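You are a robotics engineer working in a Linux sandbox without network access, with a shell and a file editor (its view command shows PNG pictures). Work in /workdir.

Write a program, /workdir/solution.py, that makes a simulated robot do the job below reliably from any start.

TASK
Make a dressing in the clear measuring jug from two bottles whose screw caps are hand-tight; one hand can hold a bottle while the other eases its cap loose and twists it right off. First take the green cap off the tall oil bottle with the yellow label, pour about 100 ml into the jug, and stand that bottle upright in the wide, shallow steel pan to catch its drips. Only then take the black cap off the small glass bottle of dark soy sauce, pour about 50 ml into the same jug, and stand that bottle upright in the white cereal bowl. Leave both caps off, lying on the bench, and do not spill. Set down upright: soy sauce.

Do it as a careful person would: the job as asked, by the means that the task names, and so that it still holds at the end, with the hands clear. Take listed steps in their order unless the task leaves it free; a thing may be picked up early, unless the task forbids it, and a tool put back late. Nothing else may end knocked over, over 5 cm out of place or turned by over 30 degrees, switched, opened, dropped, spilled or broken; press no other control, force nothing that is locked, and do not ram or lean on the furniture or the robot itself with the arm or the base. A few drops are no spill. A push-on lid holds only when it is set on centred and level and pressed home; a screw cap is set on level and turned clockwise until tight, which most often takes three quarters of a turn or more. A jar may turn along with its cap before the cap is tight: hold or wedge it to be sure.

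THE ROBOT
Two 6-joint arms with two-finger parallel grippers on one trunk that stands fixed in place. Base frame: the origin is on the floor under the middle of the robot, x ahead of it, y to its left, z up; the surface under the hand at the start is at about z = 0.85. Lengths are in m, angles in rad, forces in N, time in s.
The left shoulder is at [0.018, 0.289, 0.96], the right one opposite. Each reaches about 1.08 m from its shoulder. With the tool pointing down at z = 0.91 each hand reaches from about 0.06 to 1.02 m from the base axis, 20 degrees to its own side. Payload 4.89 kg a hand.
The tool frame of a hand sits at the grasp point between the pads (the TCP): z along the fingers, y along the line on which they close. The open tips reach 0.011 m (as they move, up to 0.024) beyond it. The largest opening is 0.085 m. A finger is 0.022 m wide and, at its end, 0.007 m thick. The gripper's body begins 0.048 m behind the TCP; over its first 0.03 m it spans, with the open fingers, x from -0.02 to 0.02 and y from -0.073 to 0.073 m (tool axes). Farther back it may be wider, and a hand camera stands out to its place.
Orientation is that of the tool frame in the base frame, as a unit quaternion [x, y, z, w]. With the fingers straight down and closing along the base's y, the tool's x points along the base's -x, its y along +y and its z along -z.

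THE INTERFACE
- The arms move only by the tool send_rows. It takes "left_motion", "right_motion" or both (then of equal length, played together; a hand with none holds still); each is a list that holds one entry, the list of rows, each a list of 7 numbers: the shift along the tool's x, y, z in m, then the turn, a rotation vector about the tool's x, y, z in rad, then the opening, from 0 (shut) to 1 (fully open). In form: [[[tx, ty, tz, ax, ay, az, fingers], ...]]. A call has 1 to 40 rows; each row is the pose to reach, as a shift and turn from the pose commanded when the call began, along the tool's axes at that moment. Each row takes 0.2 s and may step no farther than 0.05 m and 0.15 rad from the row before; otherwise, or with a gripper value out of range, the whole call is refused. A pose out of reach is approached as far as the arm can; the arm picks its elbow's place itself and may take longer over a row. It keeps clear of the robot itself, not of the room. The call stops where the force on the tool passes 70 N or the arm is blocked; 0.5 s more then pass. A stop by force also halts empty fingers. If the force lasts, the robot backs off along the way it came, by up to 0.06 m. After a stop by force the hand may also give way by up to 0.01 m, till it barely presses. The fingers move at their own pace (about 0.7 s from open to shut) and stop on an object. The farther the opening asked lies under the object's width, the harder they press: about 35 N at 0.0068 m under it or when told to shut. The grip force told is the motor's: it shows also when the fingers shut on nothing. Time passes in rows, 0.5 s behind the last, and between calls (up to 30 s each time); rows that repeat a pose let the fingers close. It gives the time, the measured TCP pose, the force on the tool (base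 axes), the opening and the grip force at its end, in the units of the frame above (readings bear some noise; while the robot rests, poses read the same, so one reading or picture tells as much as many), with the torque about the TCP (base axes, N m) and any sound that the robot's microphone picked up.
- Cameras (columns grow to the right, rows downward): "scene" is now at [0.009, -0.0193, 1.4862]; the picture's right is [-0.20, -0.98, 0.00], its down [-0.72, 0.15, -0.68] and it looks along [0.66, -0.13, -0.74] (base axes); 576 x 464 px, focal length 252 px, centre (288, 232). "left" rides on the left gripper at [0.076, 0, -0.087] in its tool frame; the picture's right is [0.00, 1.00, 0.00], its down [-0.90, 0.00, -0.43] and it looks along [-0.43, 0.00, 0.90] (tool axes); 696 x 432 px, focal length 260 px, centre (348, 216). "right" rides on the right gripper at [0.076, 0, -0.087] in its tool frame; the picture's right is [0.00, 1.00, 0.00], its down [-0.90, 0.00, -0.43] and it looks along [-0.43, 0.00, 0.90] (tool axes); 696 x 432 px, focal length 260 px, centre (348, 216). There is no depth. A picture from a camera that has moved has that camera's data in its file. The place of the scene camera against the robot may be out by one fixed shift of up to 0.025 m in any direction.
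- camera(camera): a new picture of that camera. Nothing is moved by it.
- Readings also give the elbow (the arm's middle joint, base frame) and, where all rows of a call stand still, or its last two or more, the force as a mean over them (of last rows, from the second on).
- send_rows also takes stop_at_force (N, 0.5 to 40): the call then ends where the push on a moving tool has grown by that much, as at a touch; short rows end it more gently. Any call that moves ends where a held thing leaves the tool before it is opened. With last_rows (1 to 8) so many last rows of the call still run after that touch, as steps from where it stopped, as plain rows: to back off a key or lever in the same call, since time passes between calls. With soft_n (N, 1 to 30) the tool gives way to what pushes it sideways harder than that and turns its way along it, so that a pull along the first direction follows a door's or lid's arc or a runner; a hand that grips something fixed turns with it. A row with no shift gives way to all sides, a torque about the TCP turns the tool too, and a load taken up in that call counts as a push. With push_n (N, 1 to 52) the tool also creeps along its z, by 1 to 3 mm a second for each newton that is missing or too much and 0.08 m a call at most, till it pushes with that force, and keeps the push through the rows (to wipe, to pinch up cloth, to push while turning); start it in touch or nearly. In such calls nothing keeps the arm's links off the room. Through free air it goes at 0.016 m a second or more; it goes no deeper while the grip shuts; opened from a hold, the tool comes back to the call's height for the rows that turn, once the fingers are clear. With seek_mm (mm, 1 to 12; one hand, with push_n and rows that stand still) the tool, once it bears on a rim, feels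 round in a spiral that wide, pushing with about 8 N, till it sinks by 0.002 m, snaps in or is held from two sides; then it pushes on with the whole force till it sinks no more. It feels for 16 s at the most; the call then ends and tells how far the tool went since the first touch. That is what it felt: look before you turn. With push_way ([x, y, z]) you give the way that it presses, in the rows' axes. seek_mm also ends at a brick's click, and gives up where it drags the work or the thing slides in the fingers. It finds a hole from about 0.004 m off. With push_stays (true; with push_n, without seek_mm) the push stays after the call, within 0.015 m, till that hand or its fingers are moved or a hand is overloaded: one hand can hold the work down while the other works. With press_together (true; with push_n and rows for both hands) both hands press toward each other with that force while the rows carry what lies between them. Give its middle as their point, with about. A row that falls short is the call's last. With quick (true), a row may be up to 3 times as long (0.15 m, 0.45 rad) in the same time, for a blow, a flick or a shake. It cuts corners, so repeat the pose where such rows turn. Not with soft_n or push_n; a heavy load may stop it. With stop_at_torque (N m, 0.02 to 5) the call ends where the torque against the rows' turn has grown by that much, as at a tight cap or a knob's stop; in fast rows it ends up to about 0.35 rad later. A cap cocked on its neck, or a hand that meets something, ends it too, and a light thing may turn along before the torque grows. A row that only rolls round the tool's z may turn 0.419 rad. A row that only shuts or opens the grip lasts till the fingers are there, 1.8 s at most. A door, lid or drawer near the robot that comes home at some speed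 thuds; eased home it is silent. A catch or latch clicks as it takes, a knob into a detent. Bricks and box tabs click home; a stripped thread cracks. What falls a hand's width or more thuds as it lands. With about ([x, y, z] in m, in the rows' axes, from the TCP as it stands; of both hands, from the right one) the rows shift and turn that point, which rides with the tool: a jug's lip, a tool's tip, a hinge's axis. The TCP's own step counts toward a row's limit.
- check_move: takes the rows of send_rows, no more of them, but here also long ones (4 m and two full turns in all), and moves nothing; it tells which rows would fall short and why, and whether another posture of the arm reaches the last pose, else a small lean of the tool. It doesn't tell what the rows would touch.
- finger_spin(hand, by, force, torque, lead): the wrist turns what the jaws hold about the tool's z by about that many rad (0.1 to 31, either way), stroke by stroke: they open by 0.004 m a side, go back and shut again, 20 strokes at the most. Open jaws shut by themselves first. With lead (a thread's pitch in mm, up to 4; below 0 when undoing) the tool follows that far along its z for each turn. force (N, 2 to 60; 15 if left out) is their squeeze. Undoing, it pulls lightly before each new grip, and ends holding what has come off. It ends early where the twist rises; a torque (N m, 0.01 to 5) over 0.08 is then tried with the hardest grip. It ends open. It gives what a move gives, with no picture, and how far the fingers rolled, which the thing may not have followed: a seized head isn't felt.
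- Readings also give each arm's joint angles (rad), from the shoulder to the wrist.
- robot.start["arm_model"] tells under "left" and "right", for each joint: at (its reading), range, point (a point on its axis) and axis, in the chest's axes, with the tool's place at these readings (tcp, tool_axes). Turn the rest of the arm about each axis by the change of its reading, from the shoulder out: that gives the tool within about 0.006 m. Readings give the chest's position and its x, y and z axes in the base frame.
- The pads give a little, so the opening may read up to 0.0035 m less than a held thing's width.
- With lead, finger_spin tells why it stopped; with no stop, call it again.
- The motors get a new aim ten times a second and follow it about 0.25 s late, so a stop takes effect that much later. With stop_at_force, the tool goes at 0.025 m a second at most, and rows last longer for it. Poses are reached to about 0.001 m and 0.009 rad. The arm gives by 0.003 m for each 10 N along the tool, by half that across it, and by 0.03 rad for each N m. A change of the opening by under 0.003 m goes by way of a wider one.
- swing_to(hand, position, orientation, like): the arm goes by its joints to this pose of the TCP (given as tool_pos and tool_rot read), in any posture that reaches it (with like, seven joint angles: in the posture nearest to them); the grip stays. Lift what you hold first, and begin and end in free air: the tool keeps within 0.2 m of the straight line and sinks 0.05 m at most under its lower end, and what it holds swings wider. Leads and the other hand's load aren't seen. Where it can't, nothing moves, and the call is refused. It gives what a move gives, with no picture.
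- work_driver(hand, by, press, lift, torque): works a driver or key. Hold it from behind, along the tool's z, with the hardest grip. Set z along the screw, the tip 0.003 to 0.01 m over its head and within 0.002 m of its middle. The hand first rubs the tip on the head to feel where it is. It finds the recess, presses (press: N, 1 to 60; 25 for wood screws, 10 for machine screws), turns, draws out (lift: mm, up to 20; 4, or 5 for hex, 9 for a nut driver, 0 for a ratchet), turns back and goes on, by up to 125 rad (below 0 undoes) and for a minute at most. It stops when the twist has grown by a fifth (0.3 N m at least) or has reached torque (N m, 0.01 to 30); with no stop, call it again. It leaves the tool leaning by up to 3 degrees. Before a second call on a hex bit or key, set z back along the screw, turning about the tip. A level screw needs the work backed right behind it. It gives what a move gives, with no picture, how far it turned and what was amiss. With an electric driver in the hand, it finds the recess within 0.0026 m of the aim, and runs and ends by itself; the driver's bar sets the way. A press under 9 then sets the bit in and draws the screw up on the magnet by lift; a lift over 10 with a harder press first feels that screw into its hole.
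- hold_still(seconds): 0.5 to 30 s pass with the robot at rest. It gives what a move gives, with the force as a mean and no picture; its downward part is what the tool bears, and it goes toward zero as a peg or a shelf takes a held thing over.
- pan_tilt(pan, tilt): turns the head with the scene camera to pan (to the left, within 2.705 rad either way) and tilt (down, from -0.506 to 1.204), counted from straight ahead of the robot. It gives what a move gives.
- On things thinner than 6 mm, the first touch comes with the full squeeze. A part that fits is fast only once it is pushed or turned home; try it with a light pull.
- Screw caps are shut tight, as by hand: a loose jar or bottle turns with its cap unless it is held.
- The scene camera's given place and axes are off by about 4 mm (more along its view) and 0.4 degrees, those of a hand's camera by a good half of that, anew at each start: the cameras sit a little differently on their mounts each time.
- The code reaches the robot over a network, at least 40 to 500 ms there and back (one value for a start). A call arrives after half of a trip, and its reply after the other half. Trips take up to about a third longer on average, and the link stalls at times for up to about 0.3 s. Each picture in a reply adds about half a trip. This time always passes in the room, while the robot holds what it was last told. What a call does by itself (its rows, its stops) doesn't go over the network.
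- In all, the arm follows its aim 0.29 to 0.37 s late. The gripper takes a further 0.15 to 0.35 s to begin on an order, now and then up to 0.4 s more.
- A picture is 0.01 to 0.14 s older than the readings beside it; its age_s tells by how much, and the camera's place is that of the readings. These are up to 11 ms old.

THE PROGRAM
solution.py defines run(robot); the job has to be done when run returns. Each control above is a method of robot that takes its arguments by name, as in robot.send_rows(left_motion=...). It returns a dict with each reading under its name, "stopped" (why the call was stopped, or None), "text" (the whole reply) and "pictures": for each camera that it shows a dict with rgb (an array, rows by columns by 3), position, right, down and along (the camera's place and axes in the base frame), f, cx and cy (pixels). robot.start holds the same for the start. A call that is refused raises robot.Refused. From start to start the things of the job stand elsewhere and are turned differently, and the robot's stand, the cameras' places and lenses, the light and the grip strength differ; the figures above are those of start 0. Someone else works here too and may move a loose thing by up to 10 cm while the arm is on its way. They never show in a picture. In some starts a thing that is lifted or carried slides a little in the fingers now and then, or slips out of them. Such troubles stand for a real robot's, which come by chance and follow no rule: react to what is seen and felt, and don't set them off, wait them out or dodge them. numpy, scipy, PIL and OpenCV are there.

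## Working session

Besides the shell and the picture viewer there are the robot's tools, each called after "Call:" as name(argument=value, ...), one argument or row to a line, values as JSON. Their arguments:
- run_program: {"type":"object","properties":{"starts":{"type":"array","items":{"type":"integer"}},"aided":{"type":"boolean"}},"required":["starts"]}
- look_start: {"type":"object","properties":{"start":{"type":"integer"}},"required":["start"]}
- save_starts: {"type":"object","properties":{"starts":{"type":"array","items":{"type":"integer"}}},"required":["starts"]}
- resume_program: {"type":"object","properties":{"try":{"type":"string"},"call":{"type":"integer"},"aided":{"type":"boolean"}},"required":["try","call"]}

Start 0 reads:
clock: 0.0
left_tool_pos: [0.4484, 0.1544, 1.2342]
left_tool_rot: [0.0, 1.0, 0.0, 0.001]
left_force: [-0.2, 0.8, -0.1]
left_torque: [0.04, 0.0, -0.01]
left_finger_gap: 0.0849
left_gripper_force: 0.1
left_joint angles: [0.311, -0.072, 0.0, 1.405, 1.335, 1.573, 0.311]
left_elbow: [0.0285, 0.4238, 1.3828]
right_tool_pos: [0.3604, -0.1439, 1.3049]
right_tool_rot: [0.0, 1.0, 0.002, 0.0]
right_force: [0.7, 0.8, 0.3]
right_torque: [-0.01, 0.04, 0.03]
right_finger_gap: 0.0851
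right_gripper_force: 0.1
right_joint angles: [0.407, -0.164, 0.0, 1.293, 1.129, 1.567, 0.408]
right_elbow: [-0.0062, -0.442, 1.3799]
chest position: [-0.0, 0.0001, 0.96]
chest axes: [[1.0, 0.0, 0.0], [0.0, 1.0, 0.0], [0.0, 0.0, 1.0]]
head pan, tilt: [-0.201, 0.829]
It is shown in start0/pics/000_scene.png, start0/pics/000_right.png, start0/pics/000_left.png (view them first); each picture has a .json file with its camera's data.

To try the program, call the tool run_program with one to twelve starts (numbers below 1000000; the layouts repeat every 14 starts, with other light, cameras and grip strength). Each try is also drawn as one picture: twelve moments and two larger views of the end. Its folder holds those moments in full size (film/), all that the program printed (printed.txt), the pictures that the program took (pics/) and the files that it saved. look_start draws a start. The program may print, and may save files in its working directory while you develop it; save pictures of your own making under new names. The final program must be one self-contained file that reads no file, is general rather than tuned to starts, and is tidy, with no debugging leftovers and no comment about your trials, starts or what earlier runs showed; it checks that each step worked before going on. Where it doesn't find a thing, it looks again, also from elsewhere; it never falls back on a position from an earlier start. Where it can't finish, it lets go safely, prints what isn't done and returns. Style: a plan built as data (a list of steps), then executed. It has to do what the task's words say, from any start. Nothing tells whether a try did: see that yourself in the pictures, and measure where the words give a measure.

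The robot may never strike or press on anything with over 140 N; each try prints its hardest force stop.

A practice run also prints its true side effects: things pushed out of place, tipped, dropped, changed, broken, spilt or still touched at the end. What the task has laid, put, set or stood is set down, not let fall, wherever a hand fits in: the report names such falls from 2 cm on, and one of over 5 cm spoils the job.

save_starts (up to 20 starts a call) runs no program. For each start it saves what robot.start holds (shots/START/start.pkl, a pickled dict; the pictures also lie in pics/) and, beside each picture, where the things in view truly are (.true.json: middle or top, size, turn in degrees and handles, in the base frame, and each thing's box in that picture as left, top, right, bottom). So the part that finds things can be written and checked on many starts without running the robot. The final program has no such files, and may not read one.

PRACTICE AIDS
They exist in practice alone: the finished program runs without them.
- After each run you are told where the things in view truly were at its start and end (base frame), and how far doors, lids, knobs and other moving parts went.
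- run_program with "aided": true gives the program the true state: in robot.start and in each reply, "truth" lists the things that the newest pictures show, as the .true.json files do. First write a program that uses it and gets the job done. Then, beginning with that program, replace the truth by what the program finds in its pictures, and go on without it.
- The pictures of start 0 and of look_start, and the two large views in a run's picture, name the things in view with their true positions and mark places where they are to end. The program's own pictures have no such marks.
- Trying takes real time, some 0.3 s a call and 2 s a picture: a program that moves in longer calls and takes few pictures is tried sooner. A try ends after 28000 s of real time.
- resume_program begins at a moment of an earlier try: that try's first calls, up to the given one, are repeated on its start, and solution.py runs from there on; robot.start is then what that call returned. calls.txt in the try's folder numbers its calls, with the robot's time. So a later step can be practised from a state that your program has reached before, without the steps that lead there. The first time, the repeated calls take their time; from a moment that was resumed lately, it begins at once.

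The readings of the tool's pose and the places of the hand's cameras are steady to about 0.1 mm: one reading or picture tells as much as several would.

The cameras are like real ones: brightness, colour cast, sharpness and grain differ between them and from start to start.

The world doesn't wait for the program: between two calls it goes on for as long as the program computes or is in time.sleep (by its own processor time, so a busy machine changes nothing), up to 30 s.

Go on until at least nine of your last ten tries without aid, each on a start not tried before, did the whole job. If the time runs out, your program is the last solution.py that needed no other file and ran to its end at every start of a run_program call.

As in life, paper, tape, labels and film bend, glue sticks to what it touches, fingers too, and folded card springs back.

```bash
cd /workdir; ls -laR . | head -50; cat start0/pics/*.json; nproc; free -g; python3 -V; python3 -c "import cv2, scipy, numpy; print(cv2.__version__, scipy.__version__, numpy.__version__)"; pip list 2>/dev/null
```

```text
.:
total 16
drwxr-xr-x  4 agent agent 4096 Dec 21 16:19 .
drwxr-xr-x 22 root  root  4096 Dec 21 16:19 ..
drwxr-xr-x  2 agent agent 4096 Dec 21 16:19 pics
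drwxr-xr-x  3 agent agent 4096 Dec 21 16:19 start0

./pics:
total 8
drwxr-xr-x 2 agent agent 4096 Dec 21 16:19 .
drwxr-xr-x 4 agent agent 4096 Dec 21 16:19 ..

./start0:
total 12
drwxr-xr-x 3 agent agent 4096 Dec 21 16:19 .
drwxr-xr-x 4 agent agent 4096 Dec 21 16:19 ..
drwxr-xr-x 2 agent agent 4096 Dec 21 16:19 pics

./start0/pics:
total 1184
drwxr-xr-x 2 agent agent   4096 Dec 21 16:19 .
drwxr-xr-x 3 agent agent   4096 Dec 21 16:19 ..
-rw-r--r-- 1 agent agent    193 Jan  1  1970 000_left.json
-rw-r--r-- 1 agent agent 390400 Jan  1  1970 000_left.png
-rw-r--r-- 1 agent agent    192 Jan  1  1970 000_right.json
-rw-r--r-- 1 agent agent 408062 Jan  1  1970 000_right.png
-rw-r--r-- 1 agent agent    197 Jan  1  1970 000_scene.json
-rw-r--r-- 1 agent agent 387318 Jan  1  1970 000_scene.png
{"position": [0.3729, 0.1552, 1.3202], "right": [0.0005, 1.0, 0.0009], "down": [0.9018, -0.0008, 0.432], "along": [0.432, 0.0006, -0.9018], "f": 260.3, "cx": 348.0, "cy": 216.0, "age_s": 0.053}{"position": [0.2839, -0.1442, 1.3921], "right": [0.0006, 1.0, 0.0038], "down": [0.9029, -0.0021, 0.43], "along": [0.43, 0.0032, -0.9029], "f": 260.3, "cx": 348.0, "cy": 216.0, "age_s": 0.023}{"position": [0.009, -0.0193, 1.4862], "right": [-0.1992, -0.98, 0.0], "down": [-0.7224, 0.1468, -0.6758], "along": [0.6622, -0.1346, -0.7371], "f": 252.3, "cx": 288.0, "cy": 232.0, "age_s": 0.029}2
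               total        used        free      shared  buff/cache   available
Mem:               3           0           3           0           0           3
Swap:              0           0           0
Python 3.13.15
4.12.0 1.16.1 2.3.5
```

View /workdir/start0/pics/000_scene.png

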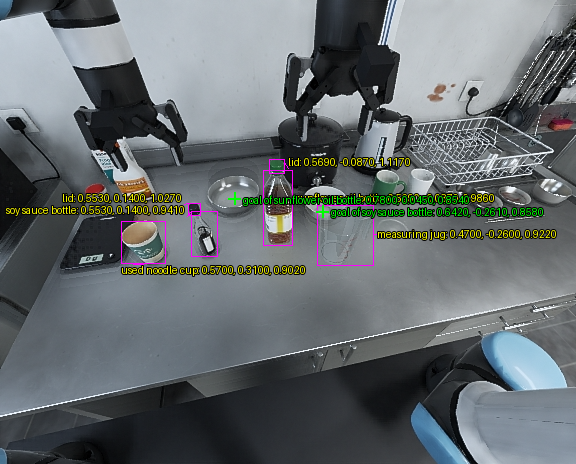

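View /workdir/start0/pics/000_left.png

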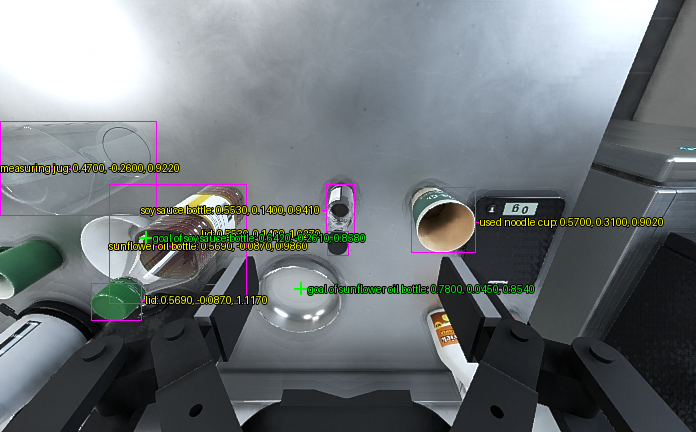

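View /workdir/start0/pics/000_right.png

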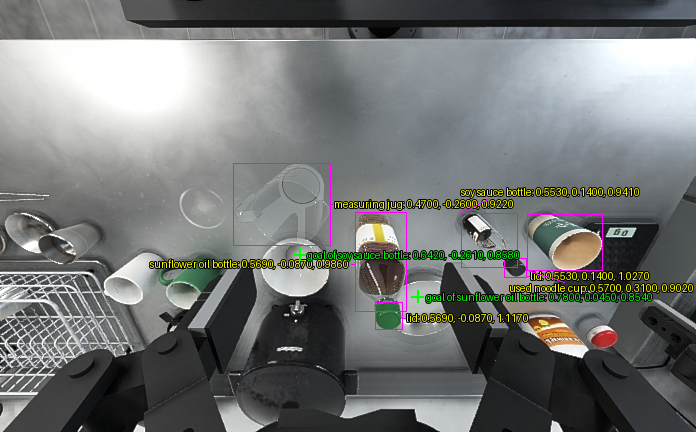

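Call:
save_starts(
  starts=[0,1,2,3,4,5,6,7,8,9,10,11,12,13,14,15,16,17,18,19],
)

```text
shots/0: start.pkl, pics/000_scene.true.json, pics/000_right.true.json, pics/000_left.true.json
shots/1: start.pkl, pics/000_scene.true.json, pics/000_right.true.json, pics/000_left.true.json
shots/2: start.pkl, pics/000_scene.true.json, pics/000_right.true.json, pics/000_left.true.json
shots/3: start.pkl, pics/000_scene.true.json, pics/000_right.true.json, pics/000_left.true.json
shots/4: start.pkl, pics/000_scene.true.json, pics/000_right.true.json, pics/000_left.true.json
shots/5: start.pkl, pics/000_scene.true.json, pics/000_right.true.json, pics/000_left.true.json
shots/6: start.pkl, pics/000_scene.true.json, pics/000_right.true.json, pics/000_left.true.json
shots/7: start.pkl, pics/000_scene.true.json, pics/000_right.true.json, pics/000_left.true.json
shots/8: start.pkl, pics/000_scene.true.json, pics/000_right.true.json, pics/000_left.true.json
shots/9: start.pkl, pics/000_scene.true.json, pics/000_right.true.json, pics/000_left.true.json
shots/10: start.pkl, pics/000_scene.true.json, pics/000_right.true.json, pics/000_left.true.json
shots/11: start.pkl, pics/000_scene.true.json, pics/000_right.true.json, pics/000_left.true.json
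shots/12: start.pkl, pics/000_scene.true.json, pics/000_right.true.json, pics/000_left.true.json
shots/13: start.pkl, pics/000_scene.true.json, pics/000_right.true.json, pics/000_left.true.json
shots/14: start.pkl, pics/000_scene.true.json, pics/000_right.true.json, pics/000_left.true.json
shots/15: start.pkl, pics/000_scene.true.json, pics/000_right.true.json, pics/000_left.true.json
shots/16: start.pkl, pics/000_scene.true.json, pics/000_right.true.json, pics/000_left.true.json
shots/17: start.pkl, pics/000_scene.true.json, pics/000_right.true.json, pics/000_left.true.json
shots/18: start.pkl, pics/000_scene.true.json, pics/000_right.true.json, pics/000_left.true.json
shots/19: start.pkl, pics/000_scene.true.json, pics/000_right.true.json, pics/000_left.true.json
```

```bash
cd /workdir; cat > summ.py <<'E'
import json,pickle,sys
for s in range(20):
    th={}
    for c in ['scene','left','right']:
        for t in json.load(open(f'shots/{s}/pics/000_{c}.true.json'))['things']:
            th[(t['name'],tuple(t.get('centre',t.get('top'))))]=t
    d=pickle.load(open(f'shots/{s}/start.pkl','rb'))
    print('==',s,d['left_tool_pos'],d['right_tool_pos'],d['chest position'],d['head pan, tilt'])
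    for k,t in sorted(th.items()):
        print('   ',k,t['size'],t['yaw'],t.get('foot_top_z'),t.get('handles',''))
E
python3 summ.py
python3 - <<'E'
from PIL import Image
for g,ss in enumerate([range(0,6),range(6,12),range(12,18)]):
    W=Image.new('RGB',(576*3,464*2))
    for i,s in enumerate(ss):
        W.paste(Image.open(f'/workdir/shots/{s}/pics/000_scene.png'),(i%3*576,i//3*464))
    W.save(f'/workdir/m{g}.png')
E
```

```text
== 0 [0.4484, 0.1544, 1.2342] [0.3604, -0.1439, 1.3049] [-0.0, 0.0001, 0.96] [-0.201, 0.829]
    ('bowl', (0.642, -0.261, 0.858)) [0.054, 0.054] 179.0 None 
    ('lid', (0.553, 0.14, 1.027)) [0.028, 0.028, 0.018] 24.0 [1.018, 1.036] 
    ('lid', (0.569, -0.087, 1.117)) [0.037, 0.037, 0.018] 86.0 [1.108, 1.126] 
    ('measuring jug', (0.47, -0.26, 0.922)) [0.173, 0.12, 0.145] -83.0 [0.85, 0.995] [[0.479, -0.339, 0.93]]
    ('shallow pan', (0.78, 0.045, 0.854)) [0.114, 0.114] -87.0 None 
    ('soy sauce bottle', (0.553, 0.14, 0.941)) [0.046, 0.046, 0.183] 24.0 [0.85, 1.033] 
    ('sunflower oil bottle', (0.569, -0.087, 0.986)) [0.08, 0.08, 0.273] 86.0 [0.85, 1.123] 
    ('used noodle cup', (0.57, 0.31, 0.902)) [0.092, 0.09, 0.103] -90.0 [0.85, 0.953] 
== 1 [0.3551, 0.1562, 1.2806] [0.3697, -0.1184, 1.3024] [-0.0001, 0.0001, 0.9601] [-0.019, 0.604]
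    ('bowl', (0.686, -0.267, 0.858)) [0.054, 0.054] 91.0 None 
    ('lid', (0.449, 0.171, 1.027)) [0.028, 0.028, 0.018] -108.0 [1.018, 1.036] 
    ('lid', (0.591, 0.115, 1.117)) [0.037, 0.037, 0.018] -110.0 [1.108, 1.126] 
    ('measuring jug', (0.505, -0.318, 0.922)) [0.173, 0.12, 0.145] -74.0 [0.85, 0.995] [[0.528, -0.395, 0.93]]
    ('shallow pan', (0.944, 0.115, 0.854)) [0.114, 0.114] 44.0 None 
    ('soy sauce bottle', (0.449, 0.171, 0.941)) [0.046, 0.046, 0.183] -108.0 [0.85, 1.033] 
    ('sunflower oil bottle', (0.591, 0.115, 0.986)) [0.08, 0.08, 0.273] -110.0 [0.85, 1.123] 
== 2 [0.3478, 0.1721, 1.3125] [0.5129, -0.282, 1.2294] [0.0003, -0.0001, 0.96] [-0.122, 0.819]
    ('bowl', (0.635, -0.152, 0.858)) [0.054, 0.054] 90.0 None 
    ('cereal bowl', (0.635, -0.152, 0.884)) [0.15, 0.148, 0.068] 90.0 [0.85, 0.918] 
    ('lid', (0.36, 0.231, 1.027)) [0.028, 0.028, 0.018] 147.0 [1.018, 1.036] 
    ('lid', (0.536, 0.1, 1.117)) [0.037, 0.037, 0.018] 109.0 [1.108, 1.126] 
    ('measuring jug', (0.535, -0.36, 0.922)) [0.173, 0.12, 0.145] -7.0 [0.85, 0.995] [[0.614, -0.369, 0.93]]
    ('mug', (0.68, -0.52, 0.897)) [0.116, 0.078, 0.095] -120.0 [0.85, 0.945] [[0.653, -0.566, 0.905]]Traceback (most recent call last):
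  File "/workdir/summ.py", line 10, in <module>
    print('   ',k,t['size'],t['yaw'],t.get('foot_top_z'),t.get('handles',''))
                  ~^^^^^^^^
KeyError: 'size'
```

View /workdir/m0.png

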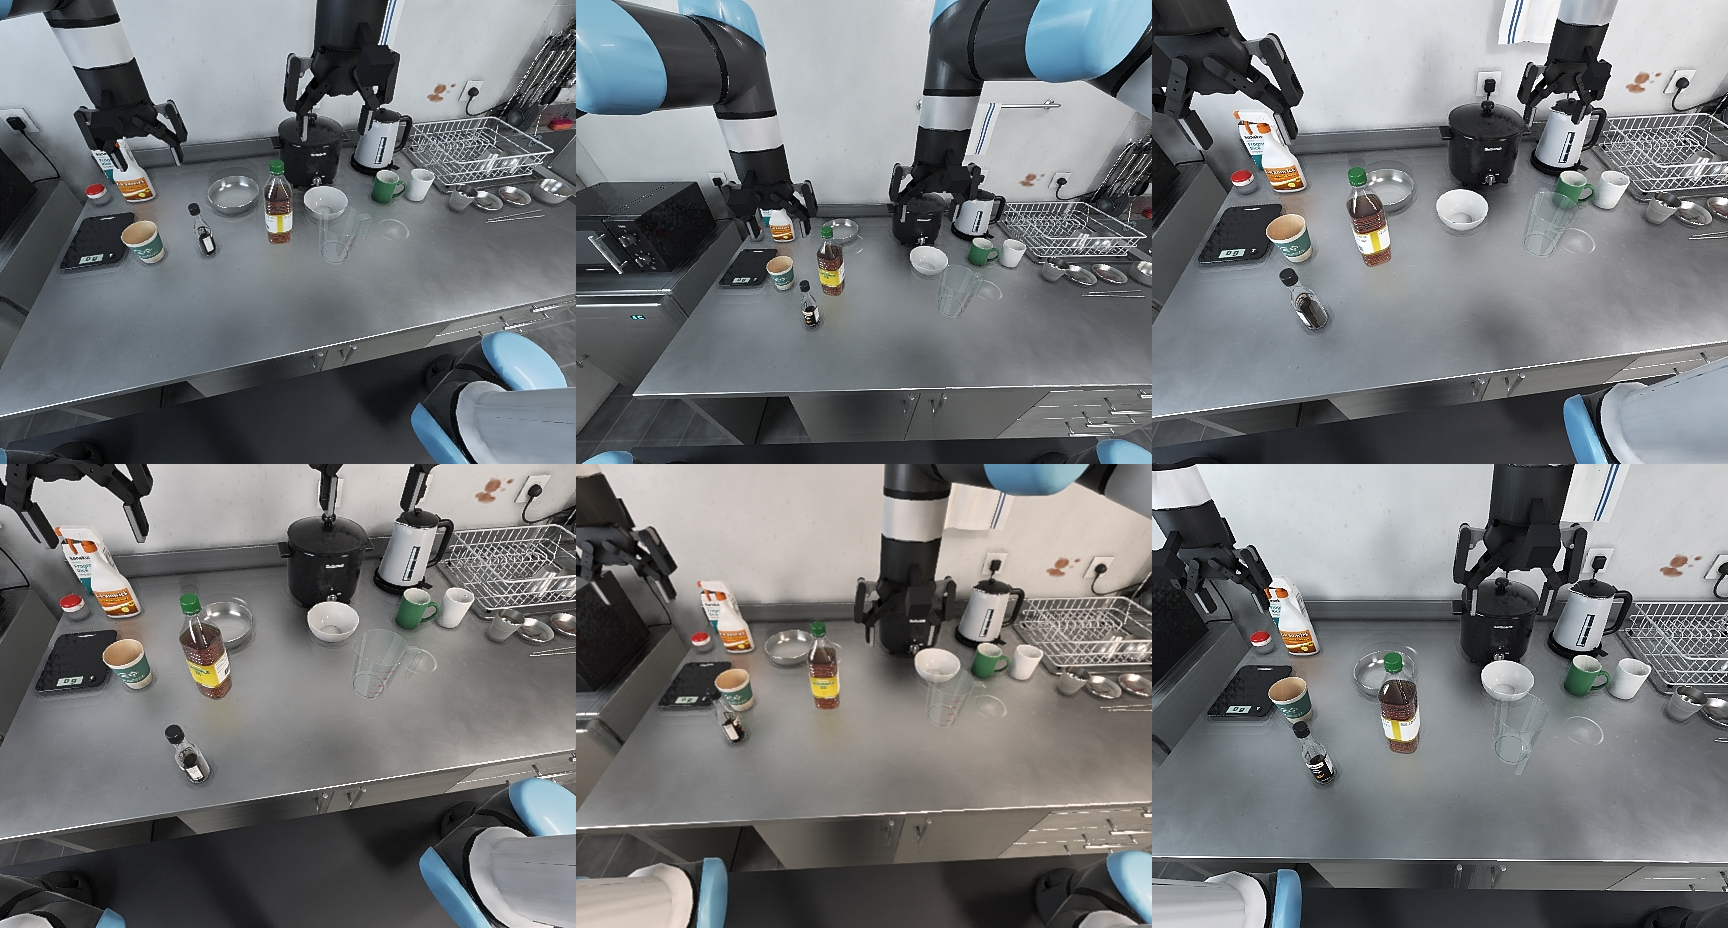

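View /workdir/m1.png

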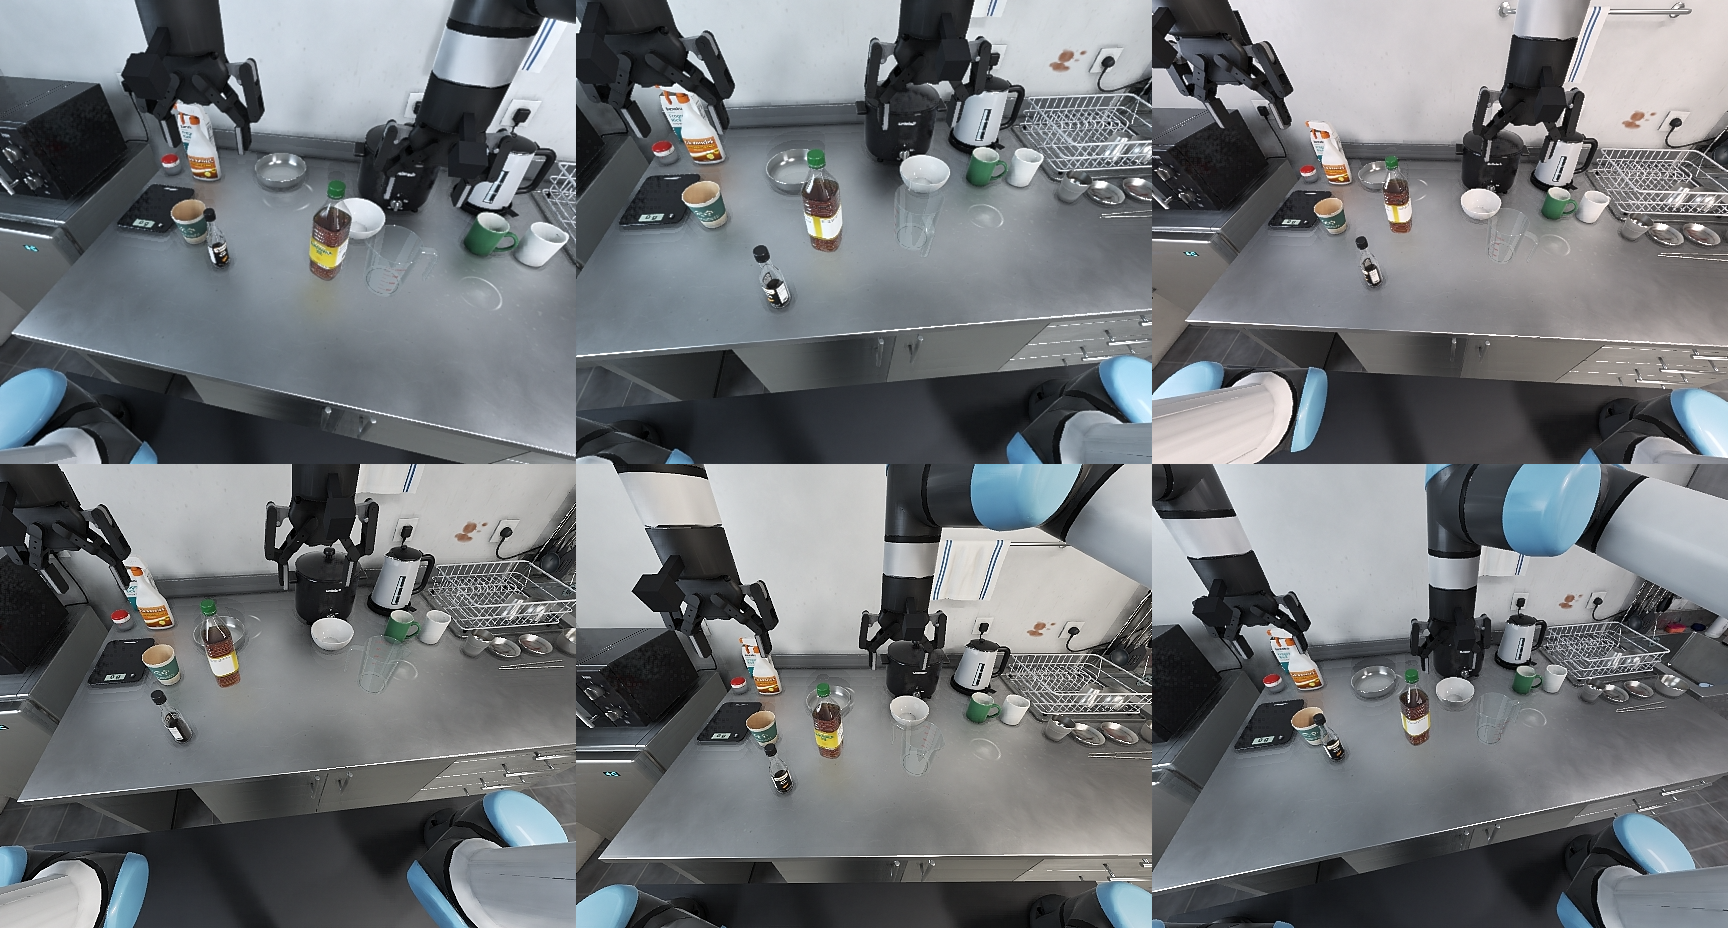

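```bash
cd /workdir; cat > summ.py <<'E'
import json,pickle,sys
seen={}
for s in range(20):
    th={}
    for c in ['scene','left','right']:
        for t in json.load(open(f'shots/{s}/pics/000_{c}.true.json'))['things']:
            th[(t['name'],tuple(t.get('centre',t.get('top',[0,0,0]))))]=t
    d=pickle.load(open(f'shots/{s}/start.pkl','rb'))
    out=[]
    for k,t in sorted(th.items()):
        if k[0] not in seen: seen[k[0]]=t
        if k[0]=='lid': continue
        out.append(f"{k[0][:7]}({k[1][0]:.3f},{k[1][1]:.3f},{t.get('yaw')})")
    print(s,' '.join(out))
for k,v in seen.items(): print(v)
E
python3 summ.py
```

```text
0 bowl(0.642,-0.261,179.0) measuri(0.470,-0.260,-83.0) shallow(0.780,0.045,-87.0) soy sau(0.553,0.140,24.0) sunflow(0.569,-0.087,86.0) used no(0.570,0.310,-90.0)
1 bowl(0.686,-0.267,91.0) measuri(0.505,-0.318,-74.0) shallow(0.944,0.115,44.0) soy sau(0.449,0.171,-108.0) sunflow(0.591,0.115,-110.0)
2 bowl(0.635,-0.152,90.0) cereal (0.635,-0.152,90.0) measuri(0.535,-0.360,-7.0) mug(0.680,-0.520,-120.0) rice co(0.773,-0.270,None) rice co(0.903,-0.270,-90.0) shallow(0.781,0.073,-30.0) soy sau(0.360,0.231,147.0) sunflow(0.536,0.100,109.0)
3 bowl(0.664,-0.245,-172.0) measuri(0.453,-0.313,-98.0) shallow(0.722,0.079,8.0) soy sau(0.276,0.145,-167.0) sunflow(0.509,0.105,-125.0)
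4 measuri(0.538,-0.275,-96.0) shallow(0.881,0.240,148.0) soy sau(0.484,0.339,12.0) sunflow(0.614,0.089,-93.0) used no(0.620,0.360,-90.0)
5 bowl(0.661,-0.177,46.0) kitchen(0.574,0.525,None) measuri(0.446,-0.166,177.0) shallow(0.720,0.188,-45.0) soy sau(0.381,0.286,-85.0) sunflow(0.480,0.107,80.0) used no(0.570,0.410,-90.0)
6 bowl(0.683,-0.055,-86.0) measuri(0.511,-0.147,-89.0) shallow(0.920,0.227,174.0) soy sau(0.489,0.301,-35.0) sunflow(0.523,0.018,-119.0)
7 bowl(0.716,-0.263,135.0) measuri(0.495,-0.193,-176.0) shallow(0.798,0.135,-41.0) soy sau(0.346,0.149,-128.0) sunflow(0.513,0.040,69.0)
8 bowl(0.720,-0.120,-90.0) measuri(0.520,-0.190,-129.0) shallow(0.935,0.315,19.0) soy sau(0.398,0.216,-143.0) sunflow(0.637,0.172,86.0)
9 bowl(0.725,-0.253,-175.0) measuri(0.529,-0.337,70.0) shallow(0.793,0.150,18.0) soy sau(0.388,0.232,180.0) sunflow(0.594,0.118,21.0) used no(0.620,0.310,-90.0)
10 bowl(0.670,-0.170,-90.0) measuri(0.472,-0.153,50.0) shallow(0.757,0.155,97.0) soy sau(0.384,0.248,-59.0) sunflow(0.522,0.121,-107.0)
11 bowl(0.662,-0.198,96.0) measuri(0.477,-0.295,-81.0) shallow(0.818,0.121,-16.0) soy sau(0.480,0.232,-56.0) sunflow(0.512,-0.030,28.0) used no(0.570,0.310,-90.0)
12 bowl(0.643,-0.205,-171.0) measuri(0.480,-0.145,-90.0) shallow(0.930,0.191,56.0) soy sau(0.342,0.157,-76.0) sunflow(0.500,0.021,-110.0)
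13 bowl(0.644,-0.284,-88.0) measuri(0.460,-0.149,-79.0) shallow(0.907,0.059,-106.0) soy sau(0.428,0.209,51.0) sunflow(0.488,0.087,-60.0)
14 bowl(0.642,-0.261,179.0) cereal (0.642,-0.261,179.0) measuri(0.470,-0.260,-83.0) shallow(0.780,0.045,-88.0) soy sau(0.553,0.140,24.0) sunflow(0.569,-0.087,86.0) used no(0.570,0.310,-90.0)
15 bowl(0.686,-0.267,91.0) measuri(0.505,-0.318,-74.0) shallow(0.944,0.115,44.0) soy sau(0.449,0.171,-108.0) sunflow(0.591,0.115,-110.0) used no(0.620,0.310,-90.0)
16 bowl(0.635,-0.152,90.0) cereal (0.635,-0.152,90.0) measuri(0.535,-0.360,-7.0) mug(0.680,-0.520,-120.0) rice co(0.773,-0.270,None) rice co(0.903,-0.270,-90.0) shallow(0.781,0.073,-30.0) soy sau(0.360,0.231,147.0) sunflow(0.536,0.100,109.0)
17 bowl(0.664,-0.245,-172.0) measuri(0.453,-0.314,-98.0) shallow(0.722,0.079,8.0) soy sau(0.276,0.145,-167.0) sunflow(0.509,0.105,-125.0)
18 bowl(0.719,-0.277,-76.0) measuri(0.538,-0.275,-96.0) shallow(0.881,0.240,148.0) soy sau(0.484,0.339,12.0) sunflow(0.614,0.089,-93.0) used no(0.620,0.360,-90.0)
19 bowl(0.661,-0.177,46.0) kitchen(0.574,0.525,None) measuri(0.446,-0.166,177.0) shallow(0.720,0.188,-45.0) soy sau(0.381,0.286,-85.0) sunflow(0.480,0.107,80.0) used no(0.570,0.410,-90.0)
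{'name': 'bowl', 'top': [0.642, -0.261, 0.858], 'size': [0.054, 0.054], 'yaw': 179.0}
{'name': 'lid', 'centre': [0.553, 0.14, 1.027], 'size': [0.028, 0.028, 0.018], 'yaw': 24.0, 'tilt': 0, 'foot_top_z': [1.018, 1.036], 'box': [504, 258, 526, 277]}
{'name': 'measuring jug', 'centre': [0.47, -0.26, 0.922], 'size': [0.173, 0.12, 0.145], 'yaw': -83.0, 'tilt': 0, 'foot_top_z': [0.85, 0.995], 'handles': [[0.479, -0.339, 0.93]], 'box': [233, 163, 330, 245]}
{'name': 'shallow pan', 'top': [0.78, 0.045, 0.854], 'size': [0.114, 0.114], 'yaw': -87.0}
{'name': 'soy sauce bottle', 'centre': [0.553, 0.14, 0.941], 'size': [0.046, 0.046, 0.183], 'yaw': 24.0, 'tilt': 0, 'foot_top_z': [0.85, 1.033], 'box': [461, 213, 517, 267]}
{'name': 'sunflower oil bottle', 'centre': [0.569, -0.087, 0.986], 'size': [0.08, 0.08, 0.273], 'yaw': 86.0, 'tilt': 0, 'foot_top_z': [0.85, 1.123], 'box': [355, 212, 406, 311]}
{'name': 'used noodle cup', 'centre': [0.57, 0.31, 0.902], 'size': [0.092, 0.09, 0.103], 'yaw': -90.0, 'tilt': 0, 'foot_top_z': [0.85, 0.953], 'box': [527, 214, 602, 270]}
{'name': 'cereal bowl', 'centre': [0.635, -0.152, 0.884], 'size': [0.15, 0.148, 0.068], 'yaw': 90.0, 'tilt': 0, 'foot_top_z': [0.85, 0.918], 'box': [382, 176, 471, 256]}
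{'name': 'mug', 'centre': [0.68, -0.52, 0.897], 'size': [0.116, 0.078, 0.095], 'yaw': -120.0, 'tilt': 0, 'foot_top_z': [0.85, 0.945], 'handles': [[0.653, -0.566, 0.905]], 'box': [183, 212, 258, 274]}
{'name': 'rice cooker heat dial', 'centre': [0.773, -0.27, 0.902], 'handles': [[0.774, -0.27, 0.902]], 'moves': 'turns', 'axis': [-1.0, 0.0, 0.0], 'pivot': [0.783, -0.27, 0.902], 'now': 210.0, 'shut_open': [210.0, 0.0], 'box': [347, 268, 364, 288]}
{'name': 'rice cooker lid', 'centre': [0.903, -0.27, 1.065], 'size': [0.24, 0.236, 0.063], 'yaw': -90.0, 'tilt': 0, 'foot_top_z': [1.033, 1.096], 'handles': [[0.903, -0.27, 1.088]], 'box': [286, 343, 428, 415]}
{'name': 'kitchen scale tare button', 'centre': [0.574, 0.525, 0.869], 'handles': [[0.574, 0.525, 0.871]], 'moves': 'slides', 'axis': [0.0, 0.0, -1.0], 'now': -0.0, 'shut_open': [0.0, 0.002]}
```

```bash
mkdir -p /workdir/dev; cd /workdir/dev; cat > base.py <<'E'
import numpy as np, cv2, math, pickle, json
from scipy.spatial.transform import Rotation as Rot
UP=np.array([0.,0.,1.]); MIRROR=np.diag([1.,-1.,1.])
SH=np.array([0.06,0.42,0.96])
def unit(v):
    v=np.asarray(v,float); return v/np.linalg.norm(v)
def turn(axis,a): return Rot.from_rotvec(unit(axis)*a).as_matrix()
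def side(yaw,pitch=0.,roll=0.):
    z=np.array([math.cos(yaw)*math.cos(pitch),math.sin(yaw)*math.cos(pitch),-math.sin(pitch)])
    y=np.array([math.sin(yaw),-math.cos(yaw),0.])
    return np.c_[np.cross(y,z),y,z]@turn(UP,roll)
def ik(hand,p,R,wrist):
    if hand=='right': p=MIRROR@p; R=MIRROR@R@MIRROR
    z=R[:,2]; w3=p-0.242*z; d=w3-SH; r=math.hypot(d[0],d[1])
    if r<0.14: return None
    phi=math.atan2(d[1],d[0])+math.asin(0.134/r)
    e=np.array([math.cos(phi),math.sin(phi),0]); n=np.array([-e[1],e[0],0])
    q5=wrist*math.acos(np.clip(-z@n,-1,1))
    u=-np.cross(n,z)/math.sin(q5)
    sig=math.atan2(-u[2],u@e)
    w=d-0.1*u; a,b=w@e,w[2]
    c=(a*a+b*b-0.425**2-0.392**2)/(2*0.425*0.392)
    if abs(c)>1: return None
    q3=math.acos(c); q2=math.atan2(a,b)-math.atan2(0.392*math.sin(q3),0.425+0.392*c)
    q4=(q2+q3-sig+1.15)%(2*math.pi)-1.15
    q6=math.atan2(np.cross(-u,R[:,0])@-z,-u@R[:,0])
    return np.array([-phi,q2,0,q3,q4,q5,q6])
class Dev:
    def __init__(s,robot):
        s.r=robot; s.last=robot.start; s.cmd={}; s.open={}; s.n=0
        for h in('left','right'):
            s.cmd[h]=s.pose(h); s.open[h]=1.0 if s.last[h+'_finger_gap']>0.08 else 0.0
    def pose(s,h): return np.array(s.last[h+'_tool_pos']),Rot.from_quat(s.last[h+'_tool_rot']).as_matrix()
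    def take(s,r):
        s.last={**s.last,**r}; return r
    def swing(s,h,p,R,wrist):
        q=ik(h,np.array(p),R,wrist)
        r=s.take(s.r.swing_to(hand=h,position=list(map(float,p)),orientation=Rot.from_matrix(R).as_quat().tolist(),like=q.tolist()))
        s.cmd[h]=(np.array(p),R); print('swing',h,np.round(q,2),r[h+'_joint angles'],r['stopped'],r['clock']); return r
    def rows(s,h,poses,opening=None,**kw):
        if opening is not None: s.open[h]=opening
        for i in range(0,len(poses),40):
            p0,R0=s.cmd[h]; ch=poses[i:i+40]
            rows=[[*map(float,R0.T@(p-p0)),*map(float,Rot.from_matrix(R0.T@R).as_rotvec()),float(s.open[h])] for p,R in ch]
            r=s.take(s.r.send_rows(**{h+'_motion':[rows]},**kw))
            s.cmd[h]=ch[-1]
            if r['stopped']:
                print('STOP',r['stopped']); s.cmd[h]=s.pose(h); break
        return r
    def move(s,h,p=None,R=None,step=0.035,rstep=0.12,opening=None,**kw):
        p0,R0=s.cmd[h]; p=p0 if p is None else np.array(p,float); R=R0 if R is None else R
        rv=Rot.from_matrix(R0.T@R).as_rotvec()
        n=max(1,math.ceil(np.linalg.norm(p-p0)/step),math.ceil(np.linalg.norm(rv)/rstep))
        return s.rows(h,[(p0+(p-p0)*k/n,R0@Rot.from_rotvec(rv*k/n).as_matrix()) for k in range(1,n+1)],opening,**kw)
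    def pic(s,c,name=None):
        r=s.r.camera(camera=c); p=r['pictures'][c]
        if name: pickle.dump((p,r.get('truth')),open(name+'.pkl','wb'))
        return p
def truth(r,name):
    t=r['truth']
    if isinstance(t,dict): t=t.get('things',t)
    return [x for x in t if x['name']==name]
E
cat > e1.py <<'E'
def run(robot):
    d=Dev(robot)
    print(type(robot.start['truth']), str(robot.start['truth'])[:600])
    for T in (0.5,1,2,4,8,16):
        for k in range(3):
            r=robot.hold_still(seconds=T); print(T,r['clock'],r['left_force'],r['left_torque'],r['right_force'],r['right_torque'])
    print(r['text'])
    oil=np.array(truth(robot.start,'sunflower oil bottle')[0]['centre'])
    soy=np.array(truth(robot.start,'soy sauce bottle')[0]['centre'])
    jug=np.array(truth(robot.start,'measuring jug')[0]['centre'])
    yaw=np.radians(-4.0)
    r=d.swing('left',[0.5,0.05,1.2],side(-0.5,0.3),-1); print(r['text'])
    R=side(yaw,0.0)
    r=d.move('left',[0.46,-0.08,1.15],side(yaw,0.0)); print(r['text']); print(r['pictures'].keys())
    d.move('left',[0.47,-0.08,0.98]); d.pic('left','oil_side'); d.pic('scene','sc1')
    d.move('left',[0.47,-0.08,1.05]); d.pic('left','oil_side2')
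    d.move('left',[0.48,0.14,1.05]); d.move('left',[0.5,0.14,0.94]); d.pic('left','soy_side')
    d.move('left',[0.45,0.05,1.05])
    d.move('left',[0.40,-0.15,1.02],side(-1.0,0.2)); d.pic('left','jug_side');d.pic('scene','sc2')
    d.move('left',[0.45,0.15,1.2],side(-0.5,0.3))
    d.move('right',[0.50,-0.26,1.08]); d.pic('right','jug_top')
    d.move('right',[0.50,-0.26,1.2]); d.move('right',[0.6,-0.087,1.2]); d.pic('right','oil_top')
    for k in range(3):
        r=robot.hold_still(seconds=8); print(r['clock'],r['left_force'],r['left_torque'],r['right_force'],r['right_torque'])
E
cat base.py e1.py > ../solution.py
```

```text
(no output)
```

Call:
run_program(
  starts=[0],
  aided=true,
)

```text
start 0: the program ran to its end; ended at 159 s after 41 calls; force stops 0; side effects: none; picture: runs/002_start0/film.png
truly, at the start (base frame, m): sunflower oil bottle middle [0.569, -0.087, 0.986], turned 86.0 degrees; measuring jug middle [0.47, -0.26, 0.922], turned -83.0 degrees; shallow pan top [0.78, 0.045, 0.854], turned -87.0 degrees; soy sauce bottle middle [0.553, 0.14, 0.941], turned 24.0 degrees; bowl top [0.642, -0.261, 0.858], turned 179.0 degrees; lid middle [0.553, 0.14, 1.027], turned 24.0 degrees; lid middle [0.569, -0.087, 1.117], turned 86.0 degrees; used noodle cup middle [0.57, 0.31, 0.902], turned -90.0 degrees
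truly, at the end (base frame, m): sunflower oil bottle middle [0.569, -0.087, 0.986], turned 86.0 degrees; measuring jug middle [0.47, -0.26, 0.922], turned -83.0 degrees; shallow pan top [0.78, 0.045, 0.854], turned -87.0 degrees; soy sauce bottle middle [0.553, 0.14, 0.941], turned 24.0 degrees; bowl top [0.642, -0.261, 0.858], turned 179.0 degrees; lid middle [0.569, -0.087, 1.117], turned 86.0 degrees; lid middle [0.553, 0.14, 1.027], turned 24.0 degrees; used noodle cup middle [0.57, 0.31, 0.902], turned -90.0 degrees; cereal bowl middle [0.642, -0.261, 0.884], turned 179.0 degrees; rice cooker lid middle [0.903, -0.27, 1.065], turned -90.0 degrees; rice cooker heat dial middle [0.773, -0.27, 0.902], turned to 210.0 degrees (shut 210.0, open 0.0); shallow steel pan middle [0.78, 0.045, 0.874], turned -87.0 degrees
truly, parts that move: rice cooker heat dial turns from 210 (shut) to 0 (open) degrees: 210 at the start, 210 to 210 on the way, 210 at the end; kitchen scale tare button slides from 0 (shut) to 2 (open) mm: -0 at the start, -0 to -0 on the way, -0 at the end
oint angles: [0.311, -0.072, 0.0, 1.405, 1.335, 1.573, 0.311]
left_elbow: [0.0285, 0.4238, 1.3828]
right_tool_pos: [0.3604, -0.1439, 1.3049]
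right_tool_rot: [0.0, 1.0, 0.002, 0.0]
right_force: [0.4, 0.6, -0.9]
right_mean force: [0.06, 0.0, -0.03]
right_torque: [0.02, 0.03, 0.0]
right_finger_gap: 0.0851
right_gripper_force: 0.0
right_joint angles: [0.407, -0.164, 0.0, 1.293, 1.129, 1.567, 0.408]
right_elbow: [-0.0062, -0.442, 1.3799]
chest position: [-0.0, 0.0001, 0.96]
chest axes: [[1.0, 0.0, 0.0], [0.0, 1.0, 0.0], [0.0, 0.0, 1.0]]
head pan, tilt: [-0.201, 0.829]
swing left [ 0.44 -0.09  0.    1.7  -0.26 -1.51 -0.02] [0.436, -0.087, 0.0, 1.698, -0.264, -1.508, -0.016] None 109.9
clock: 109.9
left_tool_pos: [0.5001, 0.0498, 1.2]
left_tool_rot: [0.781, -0.198, 0.574, 0.148]
left_force: [-0.1, -0.9, 0.3]
left_torque: [0.02, -0.04, 0.0]
left_finger_gap: 0.0849
left_gripper_force: 0.1
left_joint angles: [0.436, -0.087, 0.0, 1.698, -0.264, -1.508, -0.016]
left_elbow: [0.0253, 0.4317, 1.3833]
right_tool_pos: [0.3604, -0.1439, 1.3049]
right_tool_rot: [0.0, 1.0, 0.002, 0.0]
right_force: [-0.4, 0.1, -0.5]
right_torque: [0.0, -0.04, 0.01]
right_finger_gap: 0.0851
right_gripper_force: 0.0
right_joint angles: [0.407, -0.164, 0.0, 1.293, 1.129, 1.567, 0.408]
right_elbow: [-0.0062, -0.442, 1.3799]
chest position: [-0.0, 0.0001, 0.96]
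chest axes: [[1.0, 0.0, 0.0], [0.0, 1.0, 0.0], [0.0, 0.0, 1.0]]
head pan, tilt: [-0.201, 0.829]
clock: 111.6
left_tool_pos: [0.4598, -0.0807, 1.1496]
left_tool_rot: [0.706, -0.024, 0.707, 0.023]
left_force: [-0.4, -0.3, 1.0]
left_torque: [0.01, 0.0, 0.03]
left_finger_gap: 0.0849
left_gripper_force: 0.0
left_joint angles: [0.99, 0.283, 0.0, 1.597, 0.309, -2.494, -0.003]
left_elbow: [0.1212, 0.315, 1.3702]
right_tool_pos: [0.3603, -0.1439, 1.3049]
right_tool_rot: [0.0, 1.0, 0.001, 0.0]
right_force: [0.4, -0.4, -0.4]
right_torque: [-0.01, -0.02, 0.0]
right_finger_gap: 0.0851
right_gripper_force: 0.2
right_joint angles: [0.408, -0.164, 0.0, 1.292, 1.129, 1.569, 0.408]
right_elbow: [-0.0062, -0.442, 1.3799]
left joints allow a turn about the tool's z of: [2.967, -2.967]
chest position: [-0.0, 0.0001, 0.96]
chest axes: [[1.0, 0.0, 0.0], [0.0, 1.0, 0.0], [0.0, 0.0, 1.0]]
head pan, tilt: [-0.201, 0.829]
dict_keys([])
141.3 [0.1, 0.1, 0.1] [-0.02, 0.02, 0.0] [0.6, 0.3, 0.5] [0.04, -0.01, 0.01]
149.9 [0.3, 0.3, -0.8] [-0.01, -0.03, 0.0] [0.2, 0.4, -0.4] [0.0, 0.04, -0.01]
158.5 [-1.4, -0.5, 1.2] [-0.02, 0.0, -0.01] [0.1, 0.0, -0.2] [-0.02, 0.0, 0.03]
```

```bash
cd /workdir/runs/002_start0; ls . pics; head -c 1200 printed.txt; cat calls.txt | tail -24 | cut -c1-150; cd /workdir/dev; cat > mont.py <<'E'
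import sys,pickle
from PIL import Image
# usage: mont.py out cols scale files...
out,cols,sc=sys.argv[1],int(sys.argv[2]),float(sys.argv[3])
ims=[]
for f in sys.argv[4:]:
    crop=None
    if '@' in f: f,c=f.split('@'); crop=tuple(map(int,c.split(',')))
    im=Image.fromarray(pickle.load(open(f,'rb'))[0]['rgb']) if f.endswith('.pkl') else Image.open(f).convert('RGB')
    if crop: im=im.crop(crop)
    ims.append(im.resize((int(im.width*sc),int(im.height*sc)),Image.BICUBIC))
w=max(i.width for i in ims);h=max(i.height for i in ims)
W=Image.new('RGB',(w*cols,h*((len(ims)+cols-1)//cols)))
for i,im in enumerate(ims): W.paste(im,(i%cols*w,i//cols*h))
W.save(out)
E
cd ../runs/002_start0; python3 ../../dev/mont.py /workdir/m.png 2 1.2 oil_side.pkl oil_side2.pkl soy_side.pkl jug_side.pkl jug_top.pkl oil_top.pkl
```

```text
.:
calls.txt
film
film.png
jug_side.pkl
jug_top.pkl
oil_side.pkl
oil_side2.pkl
oil_top.pkl
pics
printed.txt
sc1.pkl
sc2.pkl
solution.py
soy_side.pkl

pics:
000_left.json
000_left.png
000_right.json
000_right.png
000_scene.json
000_scene.png
033_left.json
033_left.png
034_scene.json
034_scene.png
036_left.json
036_left.png
039_left.json
039_left.png
043_left.json
043_left.png
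044_scene.json
044_scene.png
047_right.json
047_right.png
051_right.json
051_right.png
<class 'list'> [{'name': 'sunflower oil bottle', 'centre': [0.569, -0.087, 0.986], 'size': [0.08, 0.08, 0.273], 'yaw': 86.0, 'tilt': 0, 'foot_top_z': [0.85, 1.123]}, {'name': 'measuring jug', 'centre': [0.47, -0.26, 0.922], 'size': [0.173, 0.12, 0.145], 'yaw': -83.0, 'tilt': 0, 'foot_top_z': [0.85, 0.995], 'handles': [[0.479, -0.339, 0.93]]}, {'name': 'shallow pan', 'top': [0.78, 0.045, 0.854], 'size': [0.114, 0.114], 'yaw': -87.0}, {'name': 'soy sauce bottle', 'centre': [0.553, 0.14, 0.941], 'size': [0.046, 0.046, 0.183], 'yaw': 24.0, 'tilt': 0, 'foot_top_z': [0.85, 1.033]}, {'name': 'bowl', 'top': [0.642, 
0.5 1.1 [-0.3, -0.1, -0.7] [-0.03, 0.02, 0.02] [-0.2, -0.1, -1.4] [0.02, -0.02, -0.01]
0.5 2.2 [0.4, -0.9, -0.4] [0.04, 0.04, 0.0] [-0.1, 0.1, -0.1] [-0.02, 0.03, -0.01]
0.5 3.3 [0.4, -0.9, -0.4] [-0.01, 0.04, 0.03] [0.6, -0.3, 0.0] [0.03, 0.0, -0.03]
1 5.0 [-0.6, -0.8, -0.1] [-0.02, 0.02, -0.01] [-0.7, 0.8, 0.6] [0.01, 0.0, 0.02]
1 6.6 [0.4, 0.5, 0.2] [0.0, -0.02, -0.05] [0.6, 0.8, -0.5] [0.0, 0.01, -0.02]
1 8.2 [-0.4, 0.3, -0.1] [0.01, 0.02, -0.03] [-0.4, -0.6, 0.4] [-0.02, 0.04, -0.01]
2 10.8 [0.5, 0.2, -0.6] [0.0, -0.03, 0.0] [0.0, -0.5, 0.2] [0.0, -0.01, 0.02]
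2 13.4 [0.1,18 105.5 s hold_still
19 109.9 s swing_to
20 111.6 s send_rows
21 113.3 s send_rows
22 113.4 s camera
23 113.6 s camera
24 115.0 s send_rows
25 115.1 s camera
26 117.3 s send_rows
27 118.8 s send_rows
28 118.9 s camera
29 120.7 s send_rows
30 123.0 s send_rows
31 123.1 s camera
32 123.3 s camera
33 126.4 s send_rows
34 128.9 s send_rows
35 129.0 s camera
36 130.6 s send_rows
37 132.5 s send_rows
38 132.6 s camera
39 141.3 s hold_still
40 149.9 s hold_still
41 158.5 s hold_still
```

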